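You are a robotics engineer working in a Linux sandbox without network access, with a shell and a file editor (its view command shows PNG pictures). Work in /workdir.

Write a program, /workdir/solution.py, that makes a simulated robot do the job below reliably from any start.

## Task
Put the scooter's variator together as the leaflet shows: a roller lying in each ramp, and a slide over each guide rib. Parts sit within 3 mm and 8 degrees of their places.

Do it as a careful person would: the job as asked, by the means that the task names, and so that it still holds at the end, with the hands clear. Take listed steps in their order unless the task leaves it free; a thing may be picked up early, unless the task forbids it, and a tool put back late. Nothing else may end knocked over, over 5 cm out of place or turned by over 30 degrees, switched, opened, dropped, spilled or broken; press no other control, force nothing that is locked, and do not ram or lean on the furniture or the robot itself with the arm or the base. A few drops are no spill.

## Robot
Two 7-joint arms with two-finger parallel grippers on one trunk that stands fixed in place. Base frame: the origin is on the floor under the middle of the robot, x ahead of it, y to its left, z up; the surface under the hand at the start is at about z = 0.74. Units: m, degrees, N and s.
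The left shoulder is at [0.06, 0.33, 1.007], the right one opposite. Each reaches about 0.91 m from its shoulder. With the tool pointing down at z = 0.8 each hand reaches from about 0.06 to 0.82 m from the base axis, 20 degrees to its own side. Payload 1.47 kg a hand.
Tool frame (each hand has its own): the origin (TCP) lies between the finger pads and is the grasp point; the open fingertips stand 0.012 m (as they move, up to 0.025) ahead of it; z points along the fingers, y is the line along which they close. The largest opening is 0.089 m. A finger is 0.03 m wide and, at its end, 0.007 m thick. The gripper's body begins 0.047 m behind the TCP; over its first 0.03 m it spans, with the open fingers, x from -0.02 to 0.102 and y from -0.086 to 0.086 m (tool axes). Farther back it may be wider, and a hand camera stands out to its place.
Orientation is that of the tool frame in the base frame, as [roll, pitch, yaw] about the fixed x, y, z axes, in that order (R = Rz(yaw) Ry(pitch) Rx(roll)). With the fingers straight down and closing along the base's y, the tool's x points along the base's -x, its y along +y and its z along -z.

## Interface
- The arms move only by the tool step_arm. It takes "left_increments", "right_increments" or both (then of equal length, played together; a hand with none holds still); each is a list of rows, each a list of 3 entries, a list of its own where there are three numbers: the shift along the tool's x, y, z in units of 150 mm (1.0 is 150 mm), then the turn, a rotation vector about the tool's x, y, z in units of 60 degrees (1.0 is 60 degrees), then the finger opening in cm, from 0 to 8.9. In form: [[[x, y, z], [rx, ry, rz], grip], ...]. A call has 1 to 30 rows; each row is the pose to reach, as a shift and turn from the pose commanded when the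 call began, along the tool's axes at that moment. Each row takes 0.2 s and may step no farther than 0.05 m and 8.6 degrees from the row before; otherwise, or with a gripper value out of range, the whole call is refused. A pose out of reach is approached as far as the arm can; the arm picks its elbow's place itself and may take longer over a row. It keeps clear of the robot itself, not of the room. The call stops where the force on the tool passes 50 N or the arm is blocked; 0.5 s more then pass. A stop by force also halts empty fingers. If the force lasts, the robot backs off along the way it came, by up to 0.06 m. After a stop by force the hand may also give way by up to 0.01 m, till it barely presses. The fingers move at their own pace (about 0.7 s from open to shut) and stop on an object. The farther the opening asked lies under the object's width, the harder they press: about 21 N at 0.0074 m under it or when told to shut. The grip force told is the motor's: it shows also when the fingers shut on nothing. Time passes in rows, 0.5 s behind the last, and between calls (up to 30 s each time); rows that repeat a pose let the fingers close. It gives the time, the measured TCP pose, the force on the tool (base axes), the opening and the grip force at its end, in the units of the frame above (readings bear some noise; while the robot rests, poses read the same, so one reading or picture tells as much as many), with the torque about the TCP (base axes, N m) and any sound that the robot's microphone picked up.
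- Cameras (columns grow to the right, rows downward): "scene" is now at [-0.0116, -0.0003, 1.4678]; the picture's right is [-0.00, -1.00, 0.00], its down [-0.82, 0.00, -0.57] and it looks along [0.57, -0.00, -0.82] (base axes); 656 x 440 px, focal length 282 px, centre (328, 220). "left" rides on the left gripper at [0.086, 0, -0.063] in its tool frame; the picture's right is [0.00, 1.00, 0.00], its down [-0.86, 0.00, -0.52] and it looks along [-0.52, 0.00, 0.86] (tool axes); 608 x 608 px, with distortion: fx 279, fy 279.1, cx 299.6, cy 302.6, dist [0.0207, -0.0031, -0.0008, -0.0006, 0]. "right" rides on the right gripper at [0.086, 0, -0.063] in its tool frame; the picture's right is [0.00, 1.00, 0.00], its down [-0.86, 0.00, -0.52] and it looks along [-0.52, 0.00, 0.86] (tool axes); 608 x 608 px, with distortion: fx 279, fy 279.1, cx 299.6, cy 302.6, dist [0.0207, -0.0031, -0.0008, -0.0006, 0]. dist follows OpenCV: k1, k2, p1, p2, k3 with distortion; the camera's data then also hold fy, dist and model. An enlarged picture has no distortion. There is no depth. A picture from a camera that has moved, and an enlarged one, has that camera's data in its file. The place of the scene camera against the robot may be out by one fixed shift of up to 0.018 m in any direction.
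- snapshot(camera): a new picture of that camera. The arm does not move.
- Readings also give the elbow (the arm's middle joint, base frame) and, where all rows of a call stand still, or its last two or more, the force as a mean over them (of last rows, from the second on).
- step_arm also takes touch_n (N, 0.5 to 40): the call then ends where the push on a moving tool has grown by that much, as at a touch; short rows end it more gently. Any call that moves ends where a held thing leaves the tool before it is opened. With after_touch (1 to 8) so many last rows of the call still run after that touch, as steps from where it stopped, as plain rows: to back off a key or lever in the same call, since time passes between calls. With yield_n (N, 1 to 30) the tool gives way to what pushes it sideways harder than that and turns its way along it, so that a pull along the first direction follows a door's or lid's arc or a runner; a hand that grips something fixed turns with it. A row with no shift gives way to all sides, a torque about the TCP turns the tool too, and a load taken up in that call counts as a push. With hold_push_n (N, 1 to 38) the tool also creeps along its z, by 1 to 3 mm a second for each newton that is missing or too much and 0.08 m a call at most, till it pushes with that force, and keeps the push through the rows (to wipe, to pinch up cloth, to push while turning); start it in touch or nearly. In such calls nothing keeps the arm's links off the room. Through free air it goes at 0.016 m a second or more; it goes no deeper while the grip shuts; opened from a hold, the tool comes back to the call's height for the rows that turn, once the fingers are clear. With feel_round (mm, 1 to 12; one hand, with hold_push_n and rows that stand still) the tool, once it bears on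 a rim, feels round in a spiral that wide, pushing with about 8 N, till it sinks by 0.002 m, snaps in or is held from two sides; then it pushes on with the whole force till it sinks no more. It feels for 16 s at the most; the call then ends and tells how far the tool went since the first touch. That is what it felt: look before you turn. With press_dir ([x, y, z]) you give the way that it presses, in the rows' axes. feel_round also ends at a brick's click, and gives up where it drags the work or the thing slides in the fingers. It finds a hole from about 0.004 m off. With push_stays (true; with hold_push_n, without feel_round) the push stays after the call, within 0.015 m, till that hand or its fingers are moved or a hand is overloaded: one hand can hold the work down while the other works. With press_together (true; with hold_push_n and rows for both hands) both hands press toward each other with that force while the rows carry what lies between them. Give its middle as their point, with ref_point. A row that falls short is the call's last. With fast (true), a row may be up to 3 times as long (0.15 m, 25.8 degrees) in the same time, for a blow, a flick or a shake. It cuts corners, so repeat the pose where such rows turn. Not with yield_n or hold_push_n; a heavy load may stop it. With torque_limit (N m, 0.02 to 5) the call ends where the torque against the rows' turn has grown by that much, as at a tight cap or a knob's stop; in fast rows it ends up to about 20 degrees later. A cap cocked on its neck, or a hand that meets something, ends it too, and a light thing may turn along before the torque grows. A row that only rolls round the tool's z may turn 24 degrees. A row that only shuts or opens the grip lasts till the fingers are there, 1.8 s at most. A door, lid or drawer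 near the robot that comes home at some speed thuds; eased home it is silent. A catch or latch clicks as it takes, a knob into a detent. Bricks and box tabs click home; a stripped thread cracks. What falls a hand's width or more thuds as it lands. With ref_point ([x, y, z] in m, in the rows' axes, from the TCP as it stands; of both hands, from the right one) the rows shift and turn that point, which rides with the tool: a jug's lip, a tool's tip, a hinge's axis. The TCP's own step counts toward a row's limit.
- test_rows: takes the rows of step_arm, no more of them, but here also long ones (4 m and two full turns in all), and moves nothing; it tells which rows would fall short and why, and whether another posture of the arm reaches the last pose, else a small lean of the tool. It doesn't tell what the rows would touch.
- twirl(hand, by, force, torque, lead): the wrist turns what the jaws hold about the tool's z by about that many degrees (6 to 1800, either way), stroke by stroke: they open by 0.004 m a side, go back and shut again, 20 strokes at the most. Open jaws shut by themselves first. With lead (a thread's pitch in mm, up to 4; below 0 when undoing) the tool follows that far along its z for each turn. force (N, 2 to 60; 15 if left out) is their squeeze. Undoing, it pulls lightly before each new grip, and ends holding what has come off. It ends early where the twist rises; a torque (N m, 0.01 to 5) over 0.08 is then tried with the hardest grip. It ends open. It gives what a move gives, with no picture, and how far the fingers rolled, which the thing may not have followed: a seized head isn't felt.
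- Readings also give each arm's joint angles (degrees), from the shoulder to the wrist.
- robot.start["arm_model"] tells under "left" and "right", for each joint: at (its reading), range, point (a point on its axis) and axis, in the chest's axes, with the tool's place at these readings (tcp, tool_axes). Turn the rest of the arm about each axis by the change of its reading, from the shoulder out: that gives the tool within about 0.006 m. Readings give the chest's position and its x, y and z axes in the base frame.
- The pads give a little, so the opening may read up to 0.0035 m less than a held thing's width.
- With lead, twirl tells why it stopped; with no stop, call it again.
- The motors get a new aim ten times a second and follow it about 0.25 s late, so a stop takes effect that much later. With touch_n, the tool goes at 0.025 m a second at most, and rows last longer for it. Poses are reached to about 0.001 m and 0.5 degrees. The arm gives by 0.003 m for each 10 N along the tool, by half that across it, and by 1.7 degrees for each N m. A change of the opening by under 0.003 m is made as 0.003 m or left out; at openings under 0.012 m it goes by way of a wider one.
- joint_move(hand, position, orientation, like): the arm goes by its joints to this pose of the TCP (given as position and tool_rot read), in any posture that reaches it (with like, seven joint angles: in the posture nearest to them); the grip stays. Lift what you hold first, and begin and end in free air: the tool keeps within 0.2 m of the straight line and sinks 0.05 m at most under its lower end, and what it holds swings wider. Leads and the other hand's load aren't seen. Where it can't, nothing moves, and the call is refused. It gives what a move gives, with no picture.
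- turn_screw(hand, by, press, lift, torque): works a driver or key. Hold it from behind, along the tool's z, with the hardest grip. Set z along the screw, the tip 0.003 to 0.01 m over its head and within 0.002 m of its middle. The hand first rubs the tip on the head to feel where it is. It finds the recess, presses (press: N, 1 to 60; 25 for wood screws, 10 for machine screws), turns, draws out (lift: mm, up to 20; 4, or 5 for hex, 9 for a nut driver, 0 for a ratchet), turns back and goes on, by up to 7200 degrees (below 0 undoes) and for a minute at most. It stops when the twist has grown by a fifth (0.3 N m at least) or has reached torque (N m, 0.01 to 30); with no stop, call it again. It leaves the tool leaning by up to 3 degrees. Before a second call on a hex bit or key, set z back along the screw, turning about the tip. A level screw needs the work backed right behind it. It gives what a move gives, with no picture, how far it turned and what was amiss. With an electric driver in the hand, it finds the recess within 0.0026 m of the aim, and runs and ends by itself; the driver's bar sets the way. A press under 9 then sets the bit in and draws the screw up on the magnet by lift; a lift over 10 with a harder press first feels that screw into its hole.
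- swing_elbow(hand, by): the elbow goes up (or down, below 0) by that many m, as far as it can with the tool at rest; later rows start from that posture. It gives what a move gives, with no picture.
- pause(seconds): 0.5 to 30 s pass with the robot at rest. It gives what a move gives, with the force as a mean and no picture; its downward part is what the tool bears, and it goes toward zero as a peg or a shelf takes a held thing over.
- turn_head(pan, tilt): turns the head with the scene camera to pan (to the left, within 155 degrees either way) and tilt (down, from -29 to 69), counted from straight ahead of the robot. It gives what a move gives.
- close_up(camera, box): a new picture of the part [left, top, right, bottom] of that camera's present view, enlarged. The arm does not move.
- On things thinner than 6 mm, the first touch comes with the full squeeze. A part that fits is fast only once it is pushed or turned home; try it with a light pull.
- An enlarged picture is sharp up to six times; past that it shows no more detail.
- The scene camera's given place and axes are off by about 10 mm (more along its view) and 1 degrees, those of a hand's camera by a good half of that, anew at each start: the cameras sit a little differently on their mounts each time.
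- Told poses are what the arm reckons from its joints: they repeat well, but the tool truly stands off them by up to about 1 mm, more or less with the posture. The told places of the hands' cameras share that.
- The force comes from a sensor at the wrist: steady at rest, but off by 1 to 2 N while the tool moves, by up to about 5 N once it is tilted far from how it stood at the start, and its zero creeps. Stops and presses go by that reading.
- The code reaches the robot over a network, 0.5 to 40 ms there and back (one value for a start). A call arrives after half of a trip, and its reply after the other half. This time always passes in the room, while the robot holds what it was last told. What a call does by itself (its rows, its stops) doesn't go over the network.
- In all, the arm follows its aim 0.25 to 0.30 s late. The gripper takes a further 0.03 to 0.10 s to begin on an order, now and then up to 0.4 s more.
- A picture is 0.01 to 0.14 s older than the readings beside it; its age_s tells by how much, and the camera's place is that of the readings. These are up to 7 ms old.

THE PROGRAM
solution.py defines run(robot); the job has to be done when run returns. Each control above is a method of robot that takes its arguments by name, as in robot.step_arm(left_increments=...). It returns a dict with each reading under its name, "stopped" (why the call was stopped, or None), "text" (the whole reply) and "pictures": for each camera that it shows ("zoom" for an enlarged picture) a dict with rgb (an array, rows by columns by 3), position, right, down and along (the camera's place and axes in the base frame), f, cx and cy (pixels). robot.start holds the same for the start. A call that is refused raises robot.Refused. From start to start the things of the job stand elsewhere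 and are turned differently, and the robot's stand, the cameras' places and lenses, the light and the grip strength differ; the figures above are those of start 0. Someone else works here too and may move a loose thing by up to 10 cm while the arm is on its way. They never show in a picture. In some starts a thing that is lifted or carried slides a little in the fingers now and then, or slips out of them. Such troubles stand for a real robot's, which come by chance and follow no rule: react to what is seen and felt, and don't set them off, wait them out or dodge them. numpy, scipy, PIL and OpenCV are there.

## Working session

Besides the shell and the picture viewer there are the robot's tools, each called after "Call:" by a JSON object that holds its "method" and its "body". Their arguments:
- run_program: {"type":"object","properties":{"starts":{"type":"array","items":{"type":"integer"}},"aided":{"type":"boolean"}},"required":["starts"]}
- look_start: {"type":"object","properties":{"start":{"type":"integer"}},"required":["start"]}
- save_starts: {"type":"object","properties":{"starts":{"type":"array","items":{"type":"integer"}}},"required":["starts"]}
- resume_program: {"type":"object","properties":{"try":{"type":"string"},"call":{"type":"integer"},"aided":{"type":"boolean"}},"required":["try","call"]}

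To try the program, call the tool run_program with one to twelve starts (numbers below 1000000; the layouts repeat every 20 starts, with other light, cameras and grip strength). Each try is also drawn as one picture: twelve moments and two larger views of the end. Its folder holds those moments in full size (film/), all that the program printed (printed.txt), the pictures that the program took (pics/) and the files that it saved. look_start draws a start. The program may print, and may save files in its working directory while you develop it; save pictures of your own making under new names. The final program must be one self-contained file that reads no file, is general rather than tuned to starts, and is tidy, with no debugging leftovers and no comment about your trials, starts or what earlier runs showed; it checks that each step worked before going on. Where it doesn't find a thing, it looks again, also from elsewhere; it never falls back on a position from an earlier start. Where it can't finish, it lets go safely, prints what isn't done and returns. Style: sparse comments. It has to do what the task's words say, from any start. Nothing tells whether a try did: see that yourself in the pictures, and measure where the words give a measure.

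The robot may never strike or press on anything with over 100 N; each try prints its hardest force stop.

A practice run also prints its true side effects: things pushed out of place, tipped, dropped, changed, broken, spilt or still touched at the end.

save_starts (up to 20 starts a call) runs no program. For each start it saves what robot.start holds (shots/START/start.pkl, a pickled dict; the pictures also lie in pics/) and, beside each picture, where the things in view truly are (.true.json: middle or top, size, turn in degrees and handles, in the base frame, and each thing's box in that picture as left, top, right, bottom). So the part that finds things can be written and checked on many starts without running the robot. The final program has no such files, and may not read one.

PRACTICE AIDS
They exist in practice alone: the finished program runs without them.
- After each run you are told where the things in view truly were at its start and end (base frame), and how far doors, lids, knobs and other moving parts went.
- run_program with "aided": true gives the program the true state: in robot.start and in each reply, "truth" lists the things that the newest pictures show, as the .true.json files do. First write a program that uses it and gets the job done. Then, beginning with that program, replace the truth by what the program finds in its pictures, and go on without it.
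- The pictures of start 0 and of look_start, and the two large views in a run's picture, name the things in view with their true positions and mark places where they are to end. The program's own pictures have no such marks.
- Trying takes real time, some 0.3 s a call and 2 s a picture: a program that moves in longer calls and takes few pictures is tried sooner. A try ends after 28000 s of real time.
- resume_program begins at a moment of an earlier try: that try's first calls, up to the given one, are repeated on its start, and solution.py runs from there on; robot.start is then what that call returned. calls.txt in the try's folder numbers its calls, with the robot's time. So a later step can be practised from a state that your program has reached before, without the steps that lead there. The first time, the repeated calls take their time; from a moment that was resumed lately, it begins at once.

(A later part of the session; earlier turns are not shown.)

View /tmp/m0.png

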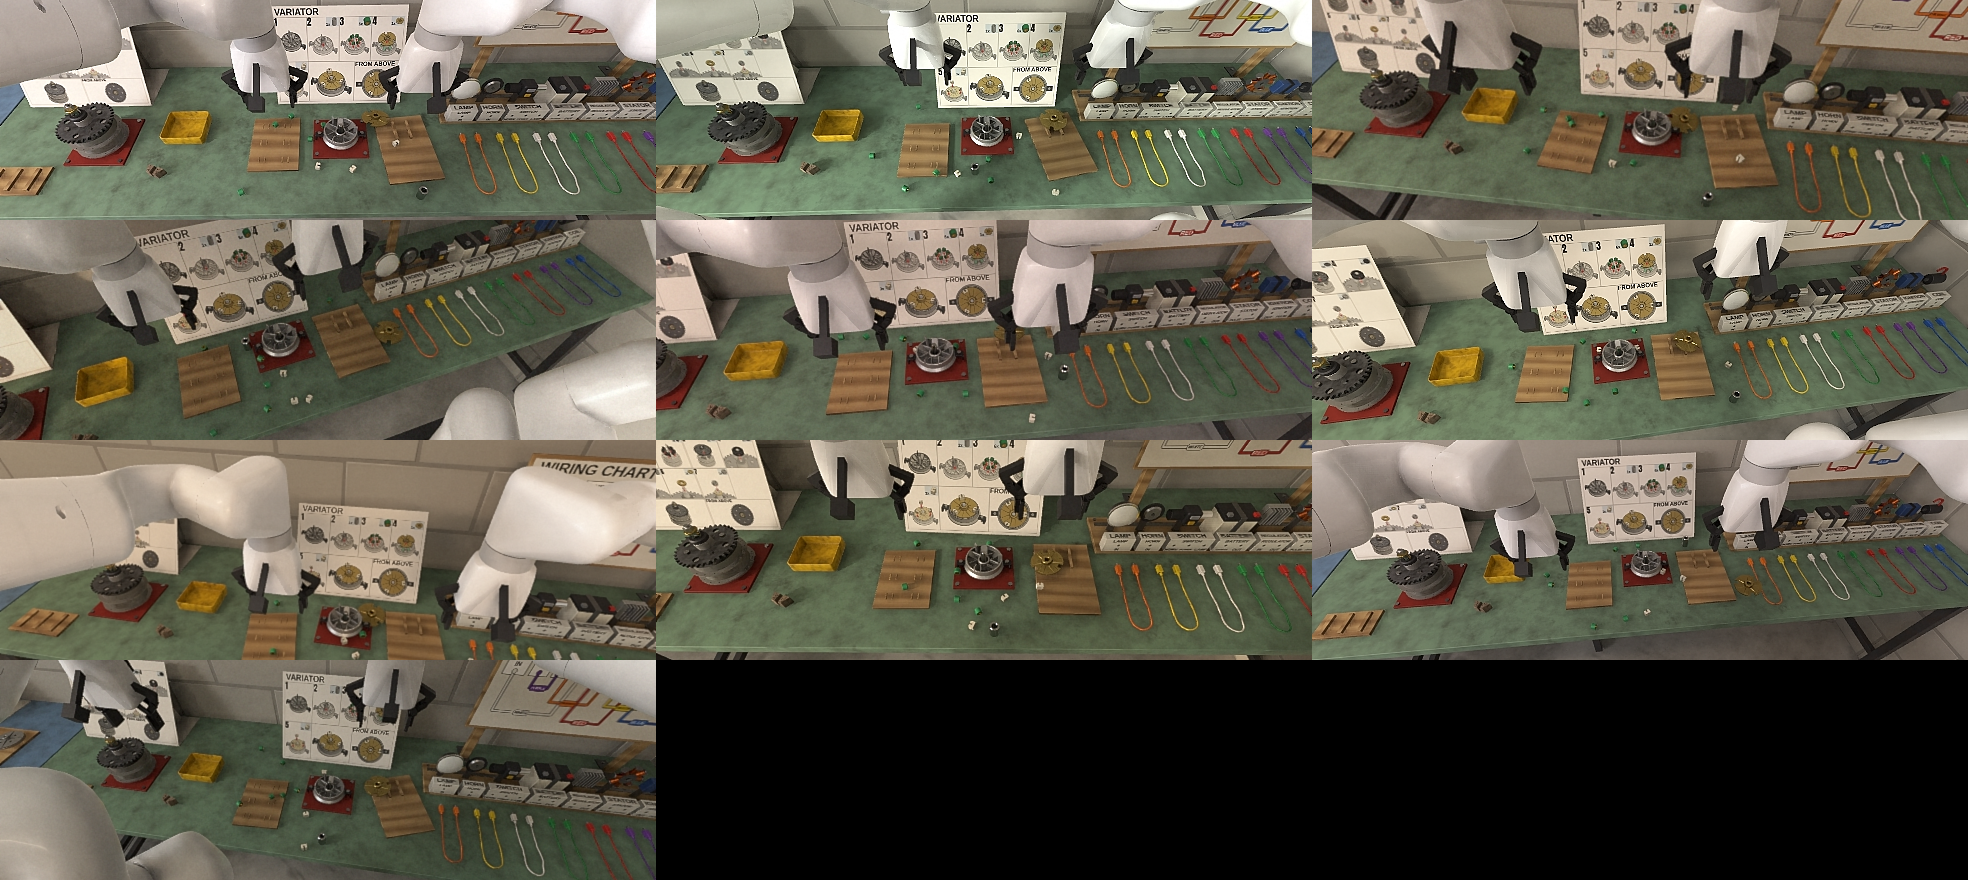

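View /tmp/m1.png

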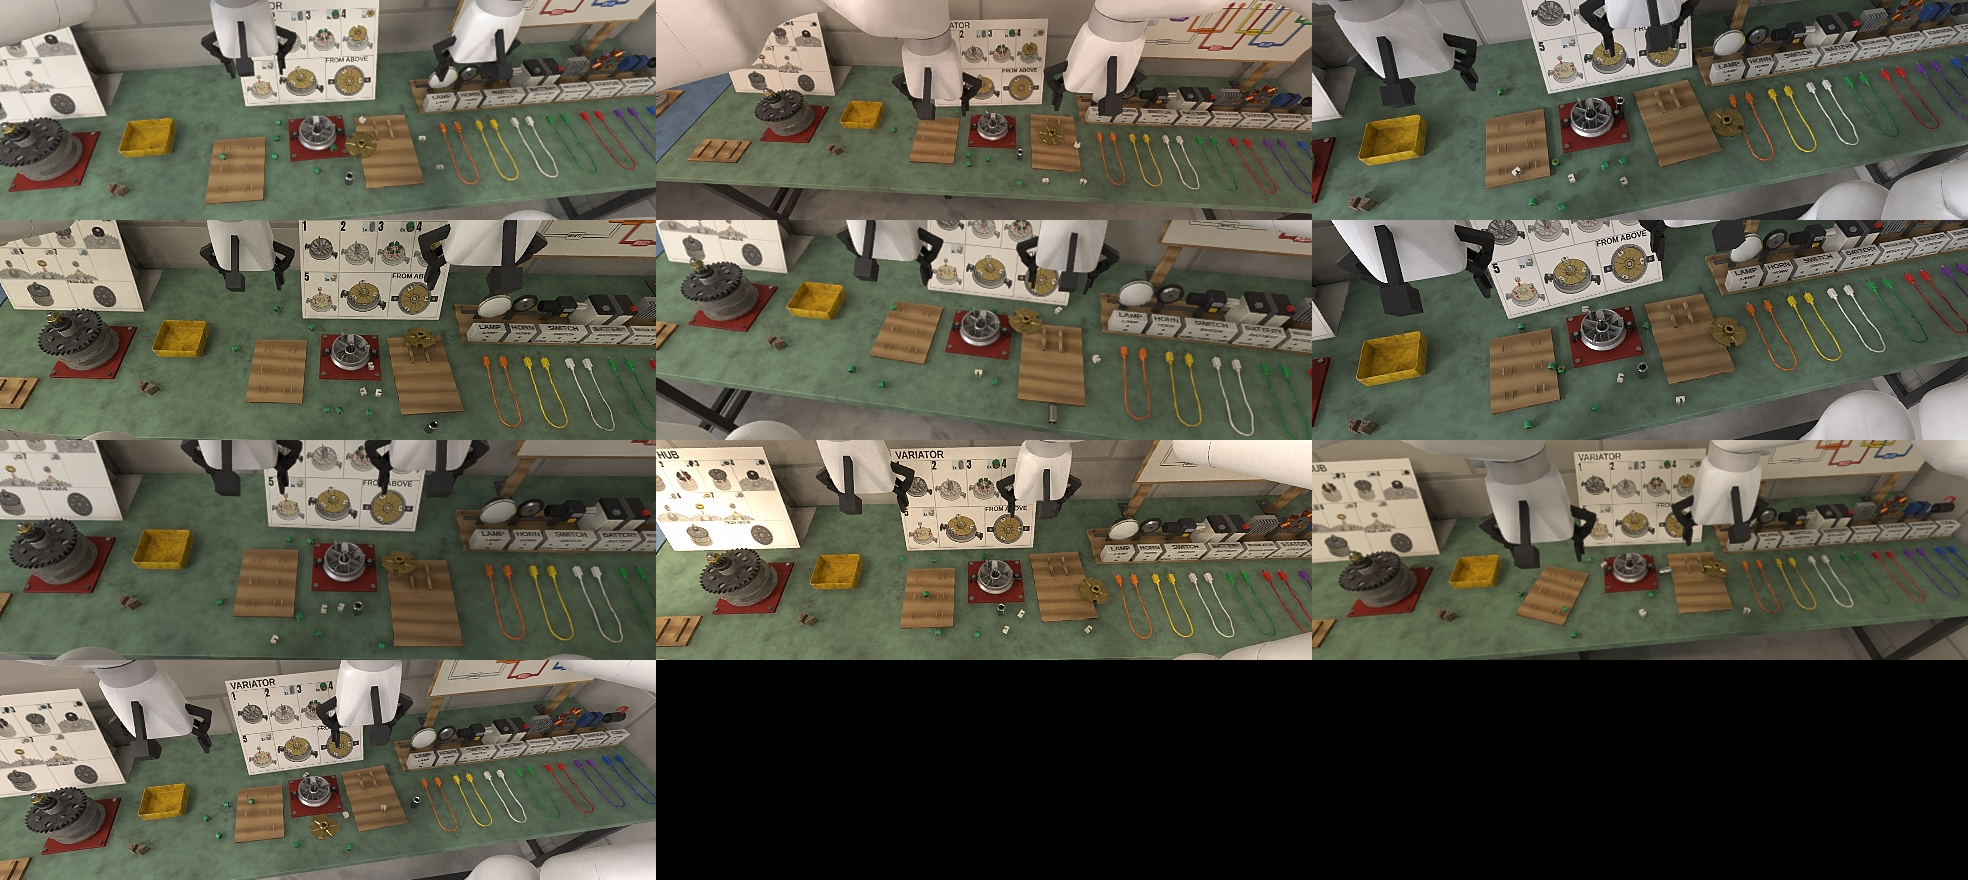

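```bash
cd /workdir; cat > /tmp/a.py <<'E'
import json,glob,pickle
for s in range(20):
    d=pickle.load(open(f'shots/{s}/start.pkl','rb'))
    seen=set(); out=[]
    for c in ['scene','left','right']:
        for t in json.load(open(f'shots/{s}/pics/000_{c}.true.json'))['things']:
            k=(t['name'],tuple(t['centre']))
            if k in seen: continue
            seen.add(k)
            if t['name'] in('green roller','white slide','steel sleeve','ramp plate'):
                if s>=10 or t['tilt']: out.append('%s(%d,%d,%d|%d%s)'%(t['name'].split()[1][:3],*[round(v*1000) for v in t['centre']],t['yaw'],'/T%d'%t['tilt'] if t['tilt'] else ''))
    print(s,' '.join(out))
E
python3 /tmp/a.py
cat > solution.py <<'E'
import numpy as np, pickle
def run(robot):
    print(robot.start.get('truth'))
    r=robot.step_arm(left_increments=[[[0,0.25*i,0],[0,0,0],8.9] for i in range(1,6)],right_increments=[[[0,-0.25*i,0],[0,0,0],8.9] for i in range(1,6)])
    print(r['text'], r['pictures'].keys())
    for b in ([265,70,415,170],[270,85,345,135],[335,85,410,135],[270,125,345,175],[335,125,410,175],[305,175,380,235]):
        r=robot.close_up(camera='scene',box=b)
        print(r['text'],{k:v for k,v in r['pictures']['zoom'].items() if k!='rgb'},r['pictures']['zoom']['rgb'].shape)
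E
```

```text
0 pla(613,-153,757|24/T13)
1 rol(614,205,749|19/T94)
2 rol(584,294,758|-60/T79) rol(602,310,759|-153/T25) pla(641,-23,757|-153/T13) sli(713,-175,748|-113/T180)
3 rol(604,136,747|-69/T90) pla(465,-408,752|34/T6)
4 pla(724,-153,756|-179/T11)
5 rol(508,297,749|-12/T4) pla(522,-262,763|-23/T8)
6 rol(498,254,758|100/T144) sle(459,-190,752|-87/T90) pla(694,-13,759|-17/T7)
7 pla(548,-164,761|-120/T8)
8 pla(525,-424,749|-178/T2)
9 pla(590,-49,760|170/T8) sli(633,151,746|0/T90)
10 rol(439,235,758|158) rol(492,86,749|100) rol(370,-25,749|-52) rol(551,79,749|163) rol(431,91,749|156) rol(436,-77,757|99) sle(332,-106,759|-150) pla(443,-158,756|-80) sli(343,-363,748|178) sli(527,-177,757|-50) sli(444,-342,748|173)
11 rol(671,150,749|92) rol(568,372,749|-44) rol(470,91,749|71) rol(457,24,749|83) rol(436,86,749|95) rol(377,-77,749|5) sle(475,-79,759|122) pla(573,-196,763|-11/T9) sli(389,-277,748|157) sli(527,-278,757|-20) sli(385,-159,748|-171)
12 rol(353,4,749|-162) rol(636,249,749|92) rol(386,118,747|-24/T90) rol(294,177,749|-99) rol(269,114,749|21) rol(355,-40,749|25) sle(512,-65,767|34) pla(417,-329,749|-132/T2) sli(374,209,757|-141) sli(334,85,748|102) sli(301,-34,748|104)
13 rol(265,-83,749|-178) rol(269,-7,749|-57) rol(452,297,749|-153) rol(534,79,749|-136) rol(271,26,749|-171/T129) rol(608,194,749|80) sle(228,-231,759|124) pla(505,-240,759|170/T16) sli(322,-69,748|107) sli(397,-92,756|-74) sli(320,-109,748|-96)
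14 rol(604,150,757|17) rol(337,332,749|-163) rol(368,421,749|100) rol(386,57,749|18) rol(609,91,757|-128) rol(584,376,758|-151/T48) sle(316,-90,752|92/T90) pla(592,-4,758|-59/T3) sli(404,99,748|-179) sli(492,-195,748|-69) sli(646,-93,748|-130)
15 rol(557,159,749|86) rol(419,97,758|-108) rol(486,-143,749|-122/T113) rol(411,78,747|-168/T90) rol(291,161,749|86) rol(298,18,749|49) sle(358,-102,759|20) pla(424,-336,753|-65/T8) sli(576,-3,746|-76/T90) sli(356,-51,748|-112) sli(272,-168,748|176)
16 rol(218,-121,749|-21) rol(245,27,749|-164) rol(521,118,749|-124) rol(324,279,749|31) rol(518,58,749|-40) rol(286,76,749|-143) sle(306,-67,759|143) pla(447,-180,760|158/T17) sli(307,15,748|-99) sli(226,129,748|-114) sli(312,-26,748|70)
17 rol(527,266,749|-140) rol(531,-6,749|-18) rol(271,131,749|9) rol(520,160,749|17) rol(388,172,758|99) rol(261,22,749|-16) sle(329,-46,759|118) pla(391,-333,754|49/T9) sli(319,-105,748|-127) sli(266,-287,748|-142) sli(272,-58,748|59)
18 rol(704,96,749|-18) rol(536,-90,749|171/T123) rol(502,164,758|19) rol(581,308,747|-37/T90) rol(419,137,749|76) rol(824,193,749|-120) sle(620,-150,756|156/T74) pla(623,-316,758|-15/T8) sli(666,49,756|39) sli(472,-58,748|-60) sli(448,-361,748|148)
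19 rol(490,257,749|-180) rol(484,173,758|-26/T178) rol(447,315,749|-52) rol(312,39,749|-121) rol(379,272,749|-43) rol(280,-116,749|-112) sle(399,-354,759|-66) pla(366,-50,747|67) sli(394,-126,746|-176/T90) sli(572,-16,748|-140) sli(396,-247,757|171)
```

Call:
{"method": "run_program", "body": {"starts": [0], "aided": true}}

```text
start 0: the program ran to its end; ended at 2 s after 7 calls; force stops 0; side effects: none; picture: runs/002_start0/film.png
truly, at the start (base frame, m): green roller middle [0.532, 0.06, 0.749], turned -6.0 degrees; green roller middle [0.669, 0.274, 0.749], turned -115.0 degrees; green roller middle [0.585, 0.173, 0.758], turned 47.0 degrees; green roller middle [0.619, 0.124, 0.758], turned 41.0 degrees; green roller middle [0.581, 0.018, 0.757], turned -161.0 degrees; green roller middle [0.351, 0.247, 0.749], turned 28.0 degrees; steel sleeve middle [0.336, -0.249, 0.759], turned 44.0 degrees; ramp plate middle [0.613, -0.153, 0.757], turned 24.0 degrees; white slide middle [0.42, -0.067, 0.748], turned 49.0 degrees; white slide middle [0.431, 0.034, 0.748], turned -103.0 degrees; white slide middle [0.504, -0.203, 0.757], turned -155.0 degrees; roller board middle [0.52, 0.168, 0.746], turned -89.0 degrees; slide board middle [0.498, -0.236, 0.748], turned -84.0 degrees; orange plug middle [0.529, -0.418, 0.746], turned -90.0 degrees; orange lead middle [0.419, -0.442, 0.742]; orange plug middle [0.529, -0.466, 0.746], turned -90.0 degrees
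truly, at the end (base frame, m): green roller middle [0.532, 0.06, 0.749], turned -6.0 degrees; green roller middle [0.669, 0.274, 0.749], turned -115.0 degrees; green roller middle [0.585, 0.173, 0.758], turned 47.0 degrees; green roller middle [0.619, 0.124, 0.758], turned 41.0 degrees; green roller middle [0.581, 0.018, 0.757], turned -161.0 degrees; green roller middle [0.351, 0.247, 0.749], turned 28.0 degrees; steel sleeve middle [0.336, -0.249, 0.759], turned 44.0 degrees; ramp plate middle [0.613, -0.153, 0.757], turned 24.0 degrees; white slide middle [0.42, -0.067, 0.748], turned 49.0 degrees; white slide middle [0.431, 0.034, 0.748], turned -103.0 degrees; white slide middle [0.504, -0.203, 0.757], turned -155.0 degrees; orange lead middle [0.419, -0.442, 0.742]; orange plug middle [0.529, -0.418, 0.746], turned -90.0 degrees; orange plug middle [0.529, -0.466, 0.746], turned -90.0 degrees; roller board middle [0.52, 0.168, 0.746], turned -89.0 degrees; slide board middle [0.498, -0.236, 0.748], turned -84.0 degrees
7.7, -12.2, 71.2, -167.0]
left_elbow: [0.0262, 0.3951, 1.2951]
right_position: [0.4256, -0.3698, 1.0216]
right_tool_rot: [179.9, 0.0, 180.0]
right_wrist_force: [0.0, 0.1, -0.2]
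right_moment: [-0.02, 0.0, 0.0]
right_finger_gap: 0.0888
right_finger_force: 0.1
right_joint angles: [63.4, -41.8, -52.6, 127.1, -32.2, 82.7, -156.4]
right_elbow: [0.02, -0.502, 1.247]
left joints allow a turn about the tool's z of: [50.0, -360.0]
right joints allow a turn about the tool's z of: [360.0, -50.0]
chest position: [-0.0001, 0.0001, 1.0071]
chest axes: [[1.0, 0.0, 0.0], [0.0, 1.0, 0.0], [0.0, 0.0, 1.0]]
head pan, tilt: [-0.2, 55.4] dict_keys([])
4.37 times; it has an f, cx and cy of its own {'position': array([-1.1600e-02, -3.0000e-04,  1.4678e+00]), 'right': array([-0.0035, -1.    ,  0.    ]), 'down': array([-0.8236,  0.0029, -0.5671]), 'along': array([ 0.5671, -0.002 , -0.8236]), 'f': 1231.5, 'cx': 275.5, 'cy': 657.3, 'age_s': 0.085} (440, 656, 3)
8.75 times; it has an f, cx and cy of its own {'position': array([-1.1600e-02, -3.0000e-04,  1.4678e+00]), 'right': array([-0.0035, -1.    ,  0.    ]), 'down': array([-0.8236,  0.0029, -0.5671]), 'along': array([ 0.5671, -0.002 , -0.8236]), 'f': 2463.0, 'cx': 507.3, 'cy': 1182.1, 'age_s': 0.072} (440, 656, 3)
8.75 times; it has an f, cx and cy of its own {'position': array([-1.1700e-02, -3.0000e-04,  1.4678e+00]), 'right': array([-0.0035, -1.    ,  0.    ]), 'down': array([-0.8236,  0.0029, -0.5671]), 'along': array([ 0.5671, -0.002 , -0.8236]), 'f': 2463.0, 'cx': -61.2, 'cy': 1182.1, 'age_s': 0.092} (440, 656, 3)
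8.75 times; it has an f, cx and cy of its own {'position': array([-1.1600e-02, -3.0000e-04,  1.4678e+00]), 'right': array([-0.0035, -1.    ,  0.    ]), 'down': array([-0.8236,  0.0029, -0.5671]), 'along': array([ 0.5671, -0.002 , -0.8236]), 'f': 2463.0, 'cx': 507.3, 'cy': 832.3, 'age_s': 0.078} (440, 656, 3)
8.75 times; it has an f, cx and cy of its own {'position': array([-1.1600e-02, -3.0000e-04,  1.4678e+00]), 'right': array([-0.0035, -1.    ,  0.    ]), 'down': array([-0.8236,  0.0029, -0.5671]), 'along': array([ 0.5671, -0.002 , -0.8236]), 'f': 2463.0, 'cx': -61.2, 'cy': 832.3, 'age_s': 0.065} (440, 656, 3)
7.33 times; it has an f, cx and cy of its own {'position': array([-1.1600e-02, -3.0000e-04,  1.4678e+00]), 'right': array([-0.0035, -1.    ,  0.    ]), 'down': array([-0.8236,  0.0029, -0.5671]), 'along': array([ 0.5671, -0.002 , -0.8236]), 'f': 2065.0, 'cx': 221.7, 'cy': 330.0, 'age_s': 0.085} (440, 656, 3)
```

```bash
cd /workdir; ls -R runs/002_start0; cat > /workdir/mont.py <<'E'
import sys
from PIL import Image, ImageDraw
def mont(files,out,cols=3,size=None):
    ims=[Image.open(f).convert('RGB') for f in files]
    if size: ims=[i.resize((size,int(size*i.height/i.width)),Image.LANCZOS) for i in ims]
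    w=max(i.width for i in ims);h=max(i.height for i in ims)
    rows=(len(ims)+cols-1)//cols
    m=Image.new('RGB',(w*cols,h*rows))
    for k,i in enumerate(ims):
        ImageDraw.Draw(i).text((2,2),files[k].split('/')[-1],fill=(255,255,0))
        m.paste(i,((k%cols)*w,(k//cols)*h))
    m.save(out)
if __name__=='__main__':
    mont(sys.argv[3:],'/tmp/m.png',int(sys.argv[1]),int(sys.argv[2]) or None)
E
python3 mont.py 3 0 runs/002_start0/pics/*zoom*.png
```

```text
runs/002_start0:
calls.txt
film
film.png
pics
printed.txt
solution.py

runs/002_start0/film:
00_0s.png
01_0s.png
02_0s.png
03_0s.png
04_0s.png
05_0s.png
06_2s.png
07_2s.png
08_2s.png
09_2s.png
10_2s.png
11_2s.png

runs/002_start0/pics:
000_left.json
000_left.png
000_right.json
000_right.png
000_scene.json
000_scene.png
002_zoom.json
002_zoom.png
003_zoom.json
003_zoom.png
004_zoom.json
004_zoom.png
005_zoom.json
005_zoom.png
006_zoom.json
006_zoom.png
007_zoom.json
007_zoom.png
```

View /tmp/m.png

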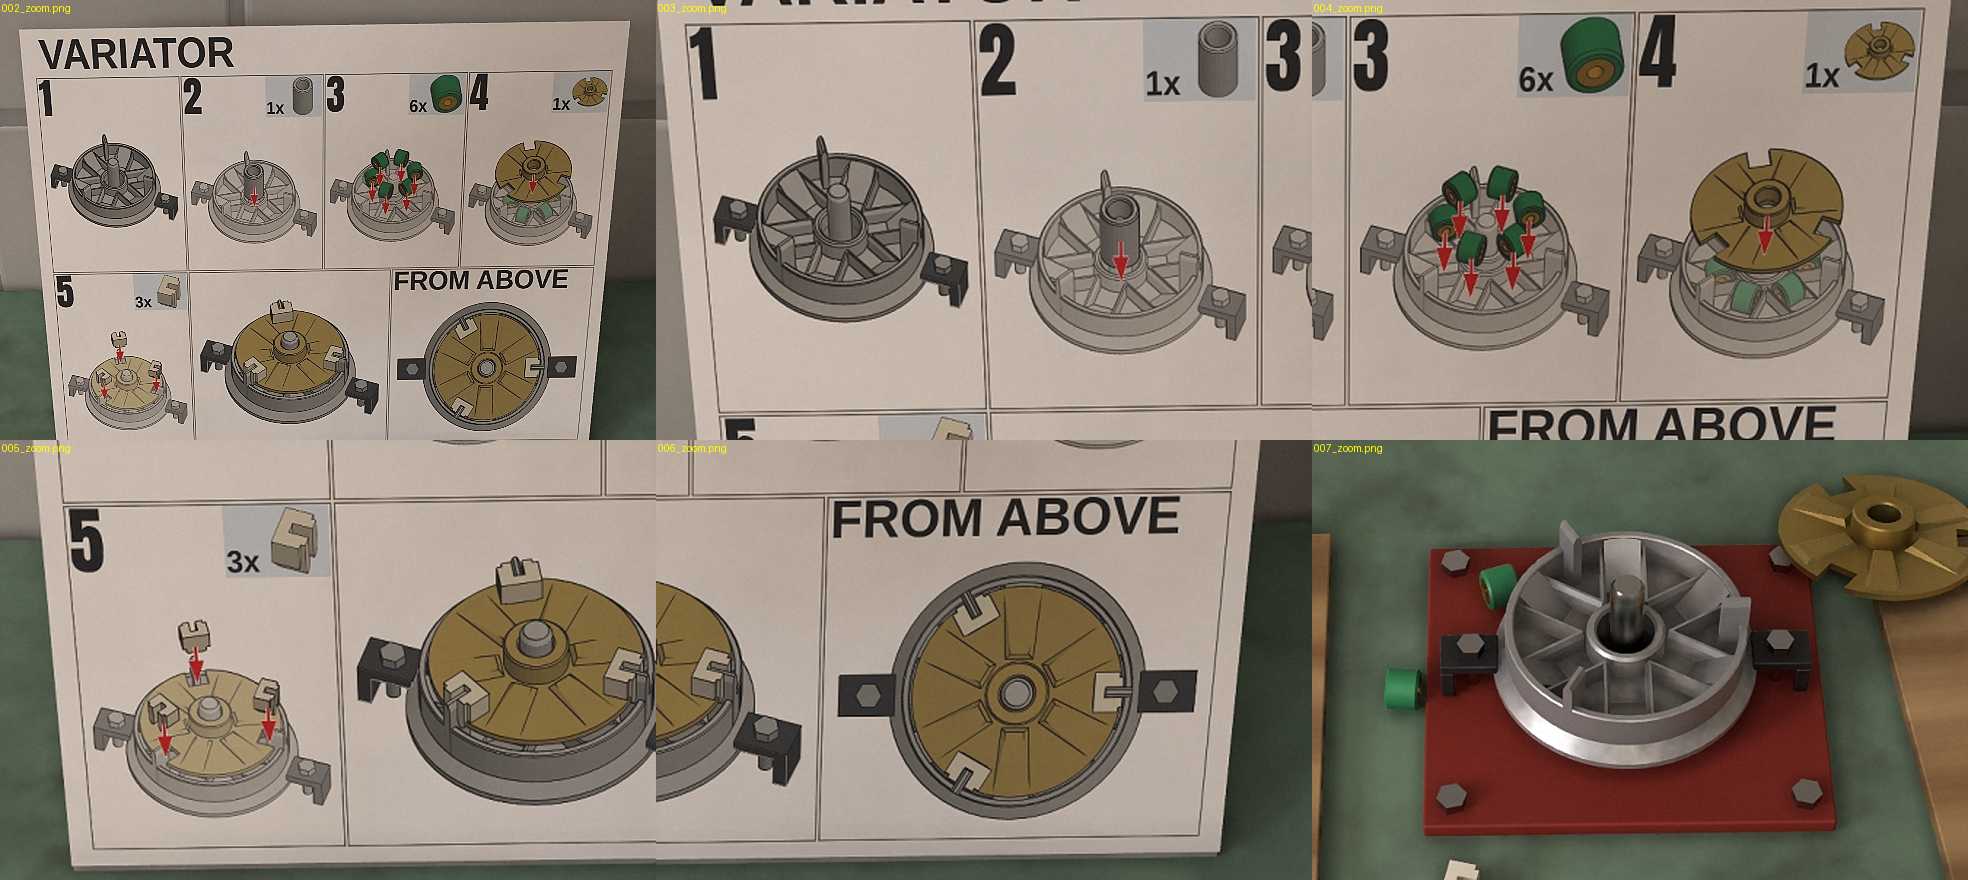

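View /workdir/runs/002_start0/film.png

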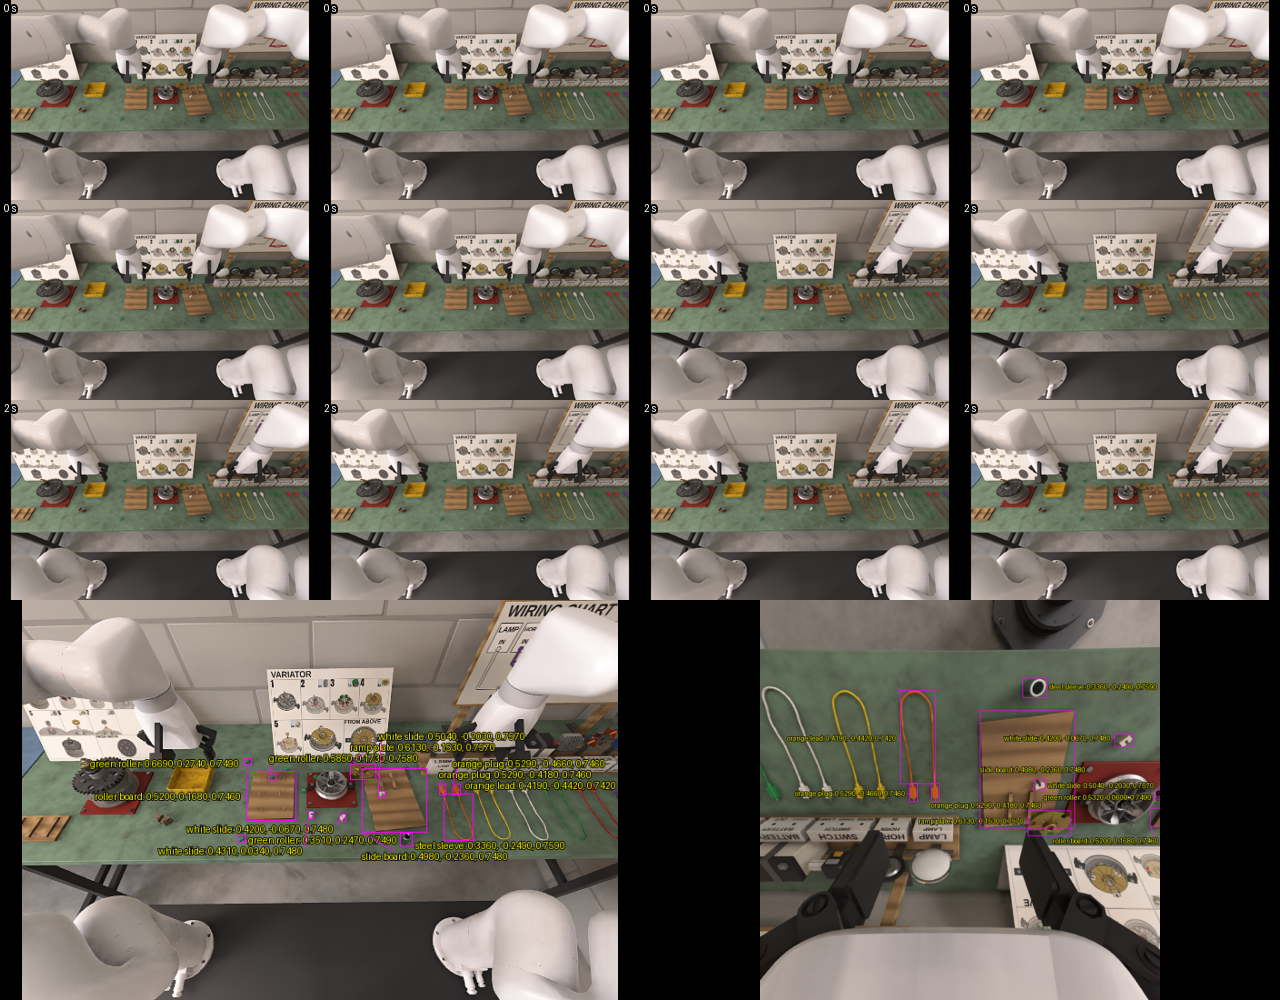

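```bash
cd /workdir; head -c 600 runs/002_start0/printed.txt; echo; cat runs/002_start0/calls.txt; python3 -c "import mujoco" ; python3 -c "import numba"; python3 -c "import torch"; python3 -c "import matplotlib";  python3 -c "import sklearn"; which gcc g++; free -g
```

```text
[{'name': 'green roller', 'centre': [0.532, 0.06, 0.749], 'size': [0.018, 0.014, 0.018], 'yaw': -6.0, 'tilt': 0, 'foot_top_z': [0.74, 0.758]}, {'name': 'green roller', 'centre': [0.669, 0.274, 0.749], 'size': [0.018, 0.014, 0.018], 'yaw': -115.0, 'tilt': 0, 'foot_top_z': [0.74, 0.758]}, {'name': 'green roller', 'centre': [0.585, 0.173, 0.758], 'size': [0.018, 0.014, 0.018], 'yaw': 47.0, 'tilt': 0, 'foot_top_z': [0.749, 0.767]}, {'name': 'green roller', 'centre': [0.619, 0.124, 0.758], 'size': [0.018, 0.014, 0.018], 'yaw': 41.0, 'tilt': 0, 'foot_top_z': [0.749, 0.767]}, {'name': 'green roller',
1 1.7 s step_arm
2 1.7 s close_up
3 1.7 s close_up
4 1.8 s close_up
5 1.8 s close_up
6 1.8 s close_up
7 1.8 s close_up
               total        used        free      shared  buff/cache   available
Mem:               3           0           3           0           0           3
Swap:              0           0           0Traceback (most recent call last):
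  File "<string>", line 1, in <module>
    import numba
ModuleNotFoundError: No module named 'numba'
Traceback (most recent call last):
  File "<string>", line 1, in <module>
    import torch
ModuleNotFoundError: No module named 'torch'
Traceback (most recent call last):
  File "<string>", line 1, in <module>
    import matplotlib
ModuleNotFoundError: No module named 'matplotlib'
Traceback (most recent call last):
  File "<string>", line 1, in <module>
    import sklearn
ModuleNotFoundError: No module named 'sklearn'
which: no gcc in (/usr/local/sbin:/usr/local/bin:/usr/sbin:/usr/bin:/sbin:/bin)
which: no g++ in (/usr/local/sbin:/usr/local/bin:/usr/sbin:/usr/bin:/sbin:/bin)
```

```bash
mkdir -p /workdir/dev && cd /workdir && cat > dev/base0.py <<'E'
import numpy as np, cv2, pickle
from scipy.spatial.transform import Rotation as Rot

def rz(a): return Rot.from_euler('z',a,degrees=True).as_matrix()
def ry(a): return Rot.from_euler('y',a,degrees=True).as_matrix()
def rx(a): return Rot.from_euler('x',a,degrees=True).as_matrix()
DOWN=np.diag([-1.,1,-1])
def tool_rot(yaw,tilt=0): return rz(yaw)@DOWN@ry(tilt)
CAM=np.array([.086,0,-.063])
CAMR=np.array([[0,1,0],[-.8554,0,-.518],[-.518,0,.8554]]).T
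LOG=[]
class Arm:
    def __init__(s,robot,name):
        s.robot=robot;s.name=name;s.read(robot.start);s.grip=min(.089,s.gap+.0002)
    def read(s,r):
        n=s.name;s.r=r
        s.p=np.array(r[n+'_position']);s.R=Rot.from_euler('xyz',r[n+'_tool_rot'],degrees=True).as_matrix()
        s.gap=r[n+'_finger_gap'];s.F=np.array(r[n+'_wrist_force']);s.q=np.array(r[n+'_joint angles']);s.gf=r[n+'_finger_force']
    def rows(s,p,R,step=.04,turn=8):
        d=s.R.T@(p-s.p);w=Rot.from_matrix(s.R.T@R).as_rotvec(degrees=True)
        n=int(max(1,np.ceil(np.linalg.norm(d)/step),np.ceil(np.linalg.norm(w)/turn)))
        return [[list(d*i/n/.15),list(w*i/n/60),s.grip*100] for i in range(1,n+1)]
    def move(s,p=None,R=None,grip=None,step=.04,hold=0,**kw):
        p=s.p if p is None else np.array(p,float);R=s.R if R is None else R
        if grip is not None: s.grip=grip
        while True:
            rows=s.rows(p,R,step);rows+=rows[-1:]*hold
            r=s.robot.step_arm(**{s.name+'_increments':rows[:30]},**kw);s.read(r)
            if r['stopped'] or len(rows)<=30: break
        print(s.name,'move err mm',np.round((s.p-p)*1000,1),np.round(Rot.from_matrix(s.R.T@R).as_rotvec(degrees=True),1),'q',s.q,'F',s.F,'gap',s.gap,s.gf,r['stopped'],r['t'])
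        return r
    def shot(s,pt=None,rad=None,box=None,tag=''):
        if pt is not None:
            c=CAMR.T@(s.R.T@(np.array(pt)-s.p)-CAM)
            u=299.6+279*c[0]/c[2];v=302.6+279*c[1]/c[2];h=max(51,279*rad/c[2])
            u=np.clip(u,h,608-h);v=np.clip(v,h,608-h)
            box=[int(u-h),int(v-h),int(u-h)+int(2*h),int(v-h)+int(2*h)]
        if box is None: r=s.robot.snapshot(camera=s.name);pic=r['pictures'][s.name]
        else: r=s.robot.close_up(camera=s.name,box=box);pic=r['pictures']['zoom']
        LOG.append(dict(pic=pic,p=s.p,R=s.R,gap=s.gap,hand=s.name,tag=tag,truth=r.get('truth'),q=s.q,box=box))
        return r
    def view(s,pt,yaw,tilt,dist):
        R=tool_rot(yaw,tilt)
        return s.move(np.array(pt)-R@(CAM+CAMR[:,2]*dist),R,hold=2)
def save(): pickle.dump(LOG,open('log.pkl','wb'))
E
cat > dev/e1.py <<'E'
def run(robot):
    L=Arm(robot,'left');Rr=Arm(robot,'right')
    Rr.move([.35,-.42,1.02])
    H=[.537,-.035,.78]
    for y in (-200,-100,100,200,300):
        r=robot.test_rows(left_increments=[[[0,-1,.5],[0,0,0],8.9],[[0,-1,.5],[0,0,y/120],8.9],[[0,-1,.5],[0,0,y/60],8.9]])
        print(y,r)
    for yaw in (0,45,90,135,180,225,270):
        L.view(H,yaw,0,.20)
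        r=L.shot(H,.075,tag='H')
        if yaw==0: print(r.keys(),r['text']); L.shot(tag='wide')
    L.move(L.p+[0,0,.05],tool_rot(140))
    for yaw,tilt in ((90,30),(0,30),(0,-25),(60,-25)):
        L.view(H,yaw,tilt,.20)
        L.shot(H,.075,tag='H')
    L.move([.38,.14,.86],tool_rot(0))
    for g in (.089,.06,.04,.025,.014,0):
        L.move(grip=g,hold=3)
        L.shot(box=[140,220,460,540],tag='F')
    save()
E
cat dev/base0.py dev/e1.py > solution.py
```

```text
(no output)
```

Call:
{"method": "run_program", "body": {"starts": [0], "aided": true}}

```text
start 0: the program ran to its end; ended at 44 s after 43 calls; force stops 0; side effects: none; picture: runs/003_start0/film.png
truly, at the start (base frame, m): green roller middle [0.532, 0.06, 0.749], turned -6.0 degrees; green roller middle [0.669, 0.274, 0.749], turned -115.0 degrees; green roller middle [0.585, 0.173, 0.758], turned 47.0 degrees; green roller middle [0.619, 0.124, 0.758], turned 41.0 degrees; green roller middle [0.581, 0.018, 0.757], turned -161.0 degrees; green roller middle [0.351, 0.247, 0.749], turned 28.0 degrees; steel sleeve middle [0.336, -0.249, 0.759], turned 44.0 degrees; ramp plate middle [0.613, -0.153, 0.757], turned 24.0 degrees; white slide middle [0.42, -0.067, 0.748], turned 49.0 degrees; white slide middle [0.431, 0.034, 0.748], turned -103.0 degrees; white slide middle [0.504, -0.203, 0.757], turned -155.0 degrees; roller board middle [0.52, 0.168, 0.746], turned -89.0 degrees; slide board middle [0.498, -0.236, 0.748], turned -84.0 degrees; orange plug middle [0.529, -0.418, 0.746], turned -90.0 degrees; orange lead middle [0.419, -0.442, 0.742]; orange plug middle [0.529, -0.466, 0.746], turned -90.0 degrees
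truly, at the end (base frame, m): green roller middle [0.532, 0.06, 0.749], turned -6.0 degrees; green roller middle [0.669, 0.274, 0.749], turned -115.0 degrees; green roller middle [0.585, 0.173, 0.758], turned 47.0 degrees; green roller middle [0.619, 0.124, 0.758], turned 41.0 degrees; green roller middle [0.581, 0.018, 0.757], turned -161.0 degrees; green roller middle [0.351, 0.247, 0.749], turned 28.0 degrees; steel sleeve middle [0.336, -0.249, 0.759], turned 44.0 degrees; ramp plate middle [0.613, -0.153, 0.757], turned 24.0 degrees; white slide middle [0.42, -0.067, 0.748], turned 49.0 degrees; white slide middle [0.431, 0.034, 0.748], turned -103.0 degrees; white slide middle [0.504, -0.203, 0.757], turned -155.0 degrees; roller board middle [0.52, 0.168, 0.746], turned -89.0 degrees; orange lead middle [0.419, -0.442, 0.742]; yellow lead middle [0.419, -0.558, 0.742]; orange plug middle [0.529, -0.418, 0.746], turned -90.0 degrees; orange plug middle [0.529, -0.466, 0.746], turned -90.0 degrees
 0.3 0.4] [0.2 0.1 0.2] q [  57.5   30.8  -23.    90.7   13.    61.4 -103.8] F [-0.1  0.2 -0.1] gap 0.0888 0.0 None 7.1
left move err mm [-0.2 -0.1 -0.1] [-0.2 -0.1 -0.1] q [ 62.1  34.8 -30.5  86.9  18.9  63.2 -62.6] F [-0.2 -0.2  0.1] gap 0.0888 0.0 None 9.2
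left move err mm [-0.2 -0.1  0.1] [0.2 0.1 0. ] q [ 65.3  38.7 -38.1  83.8  25.1  66.2 -21.8] F [ 0.2  0.1 -0.1] gap 0.0888 0.0 None 11.4
left move err mm [ 0.1  0.4 -0.4] [-0.1  0.1 -0.1] q [ 69.8  41.2 -46.4  84.6  31.   67.7  18.5] F [-0.3  0.  -0.1] gap 0.0888 0.0 None 13.6
left move err mm [0.5 0.1 0.3] [ 0.2  0.1 -0.1] q [ 75.7  42.8 -55.   87.9  36.9  68.6  59.1] F [-0.2  0.1  0. ] gap 0.0888 0.0 None 15.7
left move err mm [ 0.  -0.4 -0.4] [ 0.2  0.  -0.2] q [ 82.5  45.4 -63.3  91.4  42.4  70.1 100.8] F [ 0.1 -0.2  0. ] gap 0.0888 0.0 None 17.9
left move err mm [0.4 0.  0.6] [-0.1  0.2  0.1] q [ 69.   31.2 -42.7  87.9  21.9  69.7 -17.3] F [ 0.2  0.1 -0.4] gap 0.0888 0.0 None 21.8
left move err mm [-0.5 -0.4 -0.1] [-0.2 -0.1  0.1] q [ 50.4  20.5 -25.6 112.2  52.   46.8 -98.8] F [ 0.  -0.2  0.3] gap 0.0888 0.1 None 24.3
left move err mm [-7.1  6.7 -0. ] [-7.4  0.  12.6] q [  29.7   67.6  -11.9   26.7   30.5  109.3 -138.4] F [-0.1 -0.1 -0.2] gap 0.0888 0.0 None 27.4
left move err mm [ 0.1  0.3 -0.6] [ 0.1 -0.2 -0.1] q [  82.2   17.   -38.3  124.   -16.9   26.3 -119.2] F [-0.1  0.2  0.2] gap 0.0888 0.1 None 30.0
left move err mm [-0.3  0.1  0.2] [-0.3 -0.1 -0.2] q [ 76.8  45.7 -37.6  78.2   2.1  70.2 -74.2] F [-0.2 -0.3  0. ] gap 0.0888 0.1 None 32.6
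left move err mm [-1.4 -0.6  1.1] [0.1 0.1 0. ] q [  76.5  -13.2  -45.7  145.9  -13.7   44.1 -138.6] F [-0.2  0.1  0. ] gap 0.0888 0.1 None 35.1
left move err mm [ 0.1 -0.2 -0.1] [ 0.  -0.   0.1] q [  76.5  -13.1  -45.7  145.8  -13.7   44.2 -138.5] F [-0.3  0.1  0.1] gap 0.0888 0.0 None 36.4
left move err mm [0. 0. 0.] [0. 0. 0.] q [  76.5  -13.1  -45.7  145.8  -13.7   44.2 -138.5] F [-0.1  0.1  0. ] gap 0.06 0.1 None 38.2
left move err mm [0. 0. 0.] [0. 0. 0.] q [  76.5  -13.1  -45.7  145.8  -13.7   44.2 -138.5] F [-0.2  0.2  0.1] gap 0.04 0.1 None 39.7
left move err mm [0. 0. 0.] [0. 0. 0.] q [  76.5  -13.1  -45.7  145.8  -13.7   44.2 -138.5] F [-0.3  0.1  0.2] gap 0.0248 0.0 None 41.3
left move err mm [0. 0. 0.] [0. 0. 0.] q [  76.5  -13.1  -45.7  145.8  -13.7   44.2 -138.5] F [-0.1  0.2  0.2] gap 0.014 0.1 None 42.9
left move err mm [0. 0. 0.] [0. 0. 0.] q [  76.5  -13.1  -45.7  145.8  -13.7   44.2 -138.5] F [-0.2  0.1  0.2] gap 0.0 16.8 None 44.4
```

```bash
cd /workdir; ls runs/003_start0; head -9 runs/003_start0/printed.txt | cut -c1-700; python3 mont.py 3 0 $(ls runs/003_start0/pics/*zoom*.png | sed -n '1p;3p;5p;8p;9p;10p')
```

```text
calls.txt
film
film.png
log.pkl
pics
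printed.txt
solution.py
right move err mm [0.7 0.7 0.2] [-0.1 -0.  -0. ] q [  51.8  -58.1  -45.3  136.   -37.1   91.9 -157.9] F [-0.1 -0.1 -0.1] gap 0.0888 0.0 None 2.7
-200 {'stopped': None, 'text': 'every row is in reach', 'every row is in reach': '', 'truth': [{'name': 'green roller', 'centre': [0.532, 0.06, 0.749], 'size': [0.018, 0.014, 0.018], 'yaw': -6.0, 'tilt': 0, 'foot_top_z': [0.74, 0.758]}, {'name': 'green roller', 'centre': [0.669, 0.274, 0.749], 'size': [0.018, 0.014, 0.018], 'yaw': -115.0, 'tilt': 0, 'foot_top_z': [0.74, 0.758]}, {'name': 'green roller', 'centre': [0.585, 0.173, 0.758], 'size': [0.018, 0.014, 0.018], 'yaw': 47.0, 'tilt': 0, 'foot_top_z': [0.749, 0.767]}, {'name': 'green roller', 'centre': [0.619, 0.124, 0.758], 'size': [0.018, 0.014, 0.018], 'yaw': 41.0, 'tilt': 0, 'foot_top_z': [0.749, 0.767]}, {'name': 'green roller', 'cent
-100 {'stopped': None, 'text': 'every row is in reach', 'every row is in reach': '', 'truth': [{'name': 'green roller', 'centre': [0.532, 0.06, 0.749], 'size': [0.018, 0.014, 0.018], 'yaw': -6.0, 'tilt': 0, 'foot_top_z': [0.74, 0.758]}, {'name': 'green roller', 'centre': [0.669, 0.274, 0.749], 'size': [0.018, 0.014, 0.018], 'yaw': -115.0, 'tilt': 0, 'foot_top_z': [0.74, 0.758]}, {'name': 'green roller', 'centre': [0.585, 0.173, 0.758], 'size': [0.018, 0.014, 0.018], 'yaw': 47.0, 'tilt': 0, 'foot_top_z': [0.749, 0.767]}, {'name': 'green roller', 'centre': [0.619, 0.124, 0.758], 'size': [0.018, 0.014, 0.018], 'yaw': 41.0, 'tilt': 0, 'foot_top_z': [0.749, 0.767]}, {'name': 'green roller', 'cent
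100 {'stopped': None, 'text': 'left hand would fall short: row 3 (row 3: joint 7 at its end (1 is at the shoulder); short by 0.0 m and 16.0 degrees; another posture of the arm reaches the last pose)', 'left hand would fall short': 'row 3 (row 3: joint 7 at its end (1 is at the shoulder); short by 0.0 m and 16.0 degrees; another posture of the arm reaches the last pose)', 'truth': [{'name': 'green roller', 'centre': [0.532, 0.06, 0.749], 'size': [0.018, 0.014, 0.018], 'yaw': -6.0, 'tilt': 0, 'foot_top_z': [0.74, 0.758]}, {'name': 'green roller', 'centre': [0.669, 0.274, 0.749], 'size': [0.018, 0.014, 0.018], 'yaw': -115.0, 'tilt': 0, 'foot_top_z': [0.74, 0.758]}, {'name': 'green roller', 'cen
200 {'stopped': None, 'text': 'left hand would fall short: row 2, 3 (row 2: joint 7 at its end (1 is at the shoulder); short by 0.0 m and 16.0 degrees; another posture of the arm reaches the last pose)', 'left hand would fall short': 'row 2, 3 (row 2: joint 7 at its end (1 is at the shoulder); short by 0.0 m and 16.0 degrees; another posture of the arm reaches the last pose)', 'truth': [{'name': 'green roller', 'centre': [0.532, 0.06, 0.749], 'size': [0.018, 0.014, 0.018], 'yaw': -6.0, 'tilt': 0, 'foot_top_z': [0.74, 0.758]}, {'name': 'green roller', 'centre': [0.669, 0.274, 0.749], 'size': [0.018, 0.014, 0.018], 'yaw': -115.0, 'tilt': 0, 'foot_top_z': [0.74, 0.758]}, {'name': 'green roller'
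300 {'stopped': None, 'text': 'left hand would fall short: row 2, 3 (row 2: joint 7 at its end (1 is at the shoulder); short by 0.0 m and 66.0 degrees; another posture of the arm reaches the last pose)', 'left hand would fall short': 'row 2, 3 (row 2: joint 7 at its end (1 is at the shoulder); short by 0.0 m and 66.0 degrees; another posture of the arm reaches the last pose)', 'truth': [{'name': 'green roller', 'centre': [0.532, 0.06, 0.749], 'size': [0.018, 0.014, 0.018], 'yaw': -6.0, 'tilt': 0, 'foot_top_z': [0.74, 0.758]}, {'name': 'green roller', 'centre': [0.669, 0.274, 0.749], 'size': [0.018, 0.014, 0.018], 'yaw': -115.0, 'tilt': 0, 'foot_top_z': [0.74, 0.758]}, {'name': 'green roller'
left move err mm [-0.3 -0.4 -0.5] [-0.1 -0.  -0. ] q [  51.1   27.2  -15.1   94.7    8.1   59.  -146.6] F [ 0.   0.3 -0.1] gap 0.0888 0.1 None 4.9
dict_keys(['stopped', 'text', '2.92 times; it has an f, cx and cy of its own', 'truth', 'pictures']) 2.92 times; it has an f, cx and cy of its own
left move err mm [0.1 0.3 0.4] [0.2 0.1 0.2] q [  57.5   30.8  -23.    90.7   13.    61.4 -103.8] F [-0.1  0.2 -0.1] gap 0.0888 0.0 None 7.1
```

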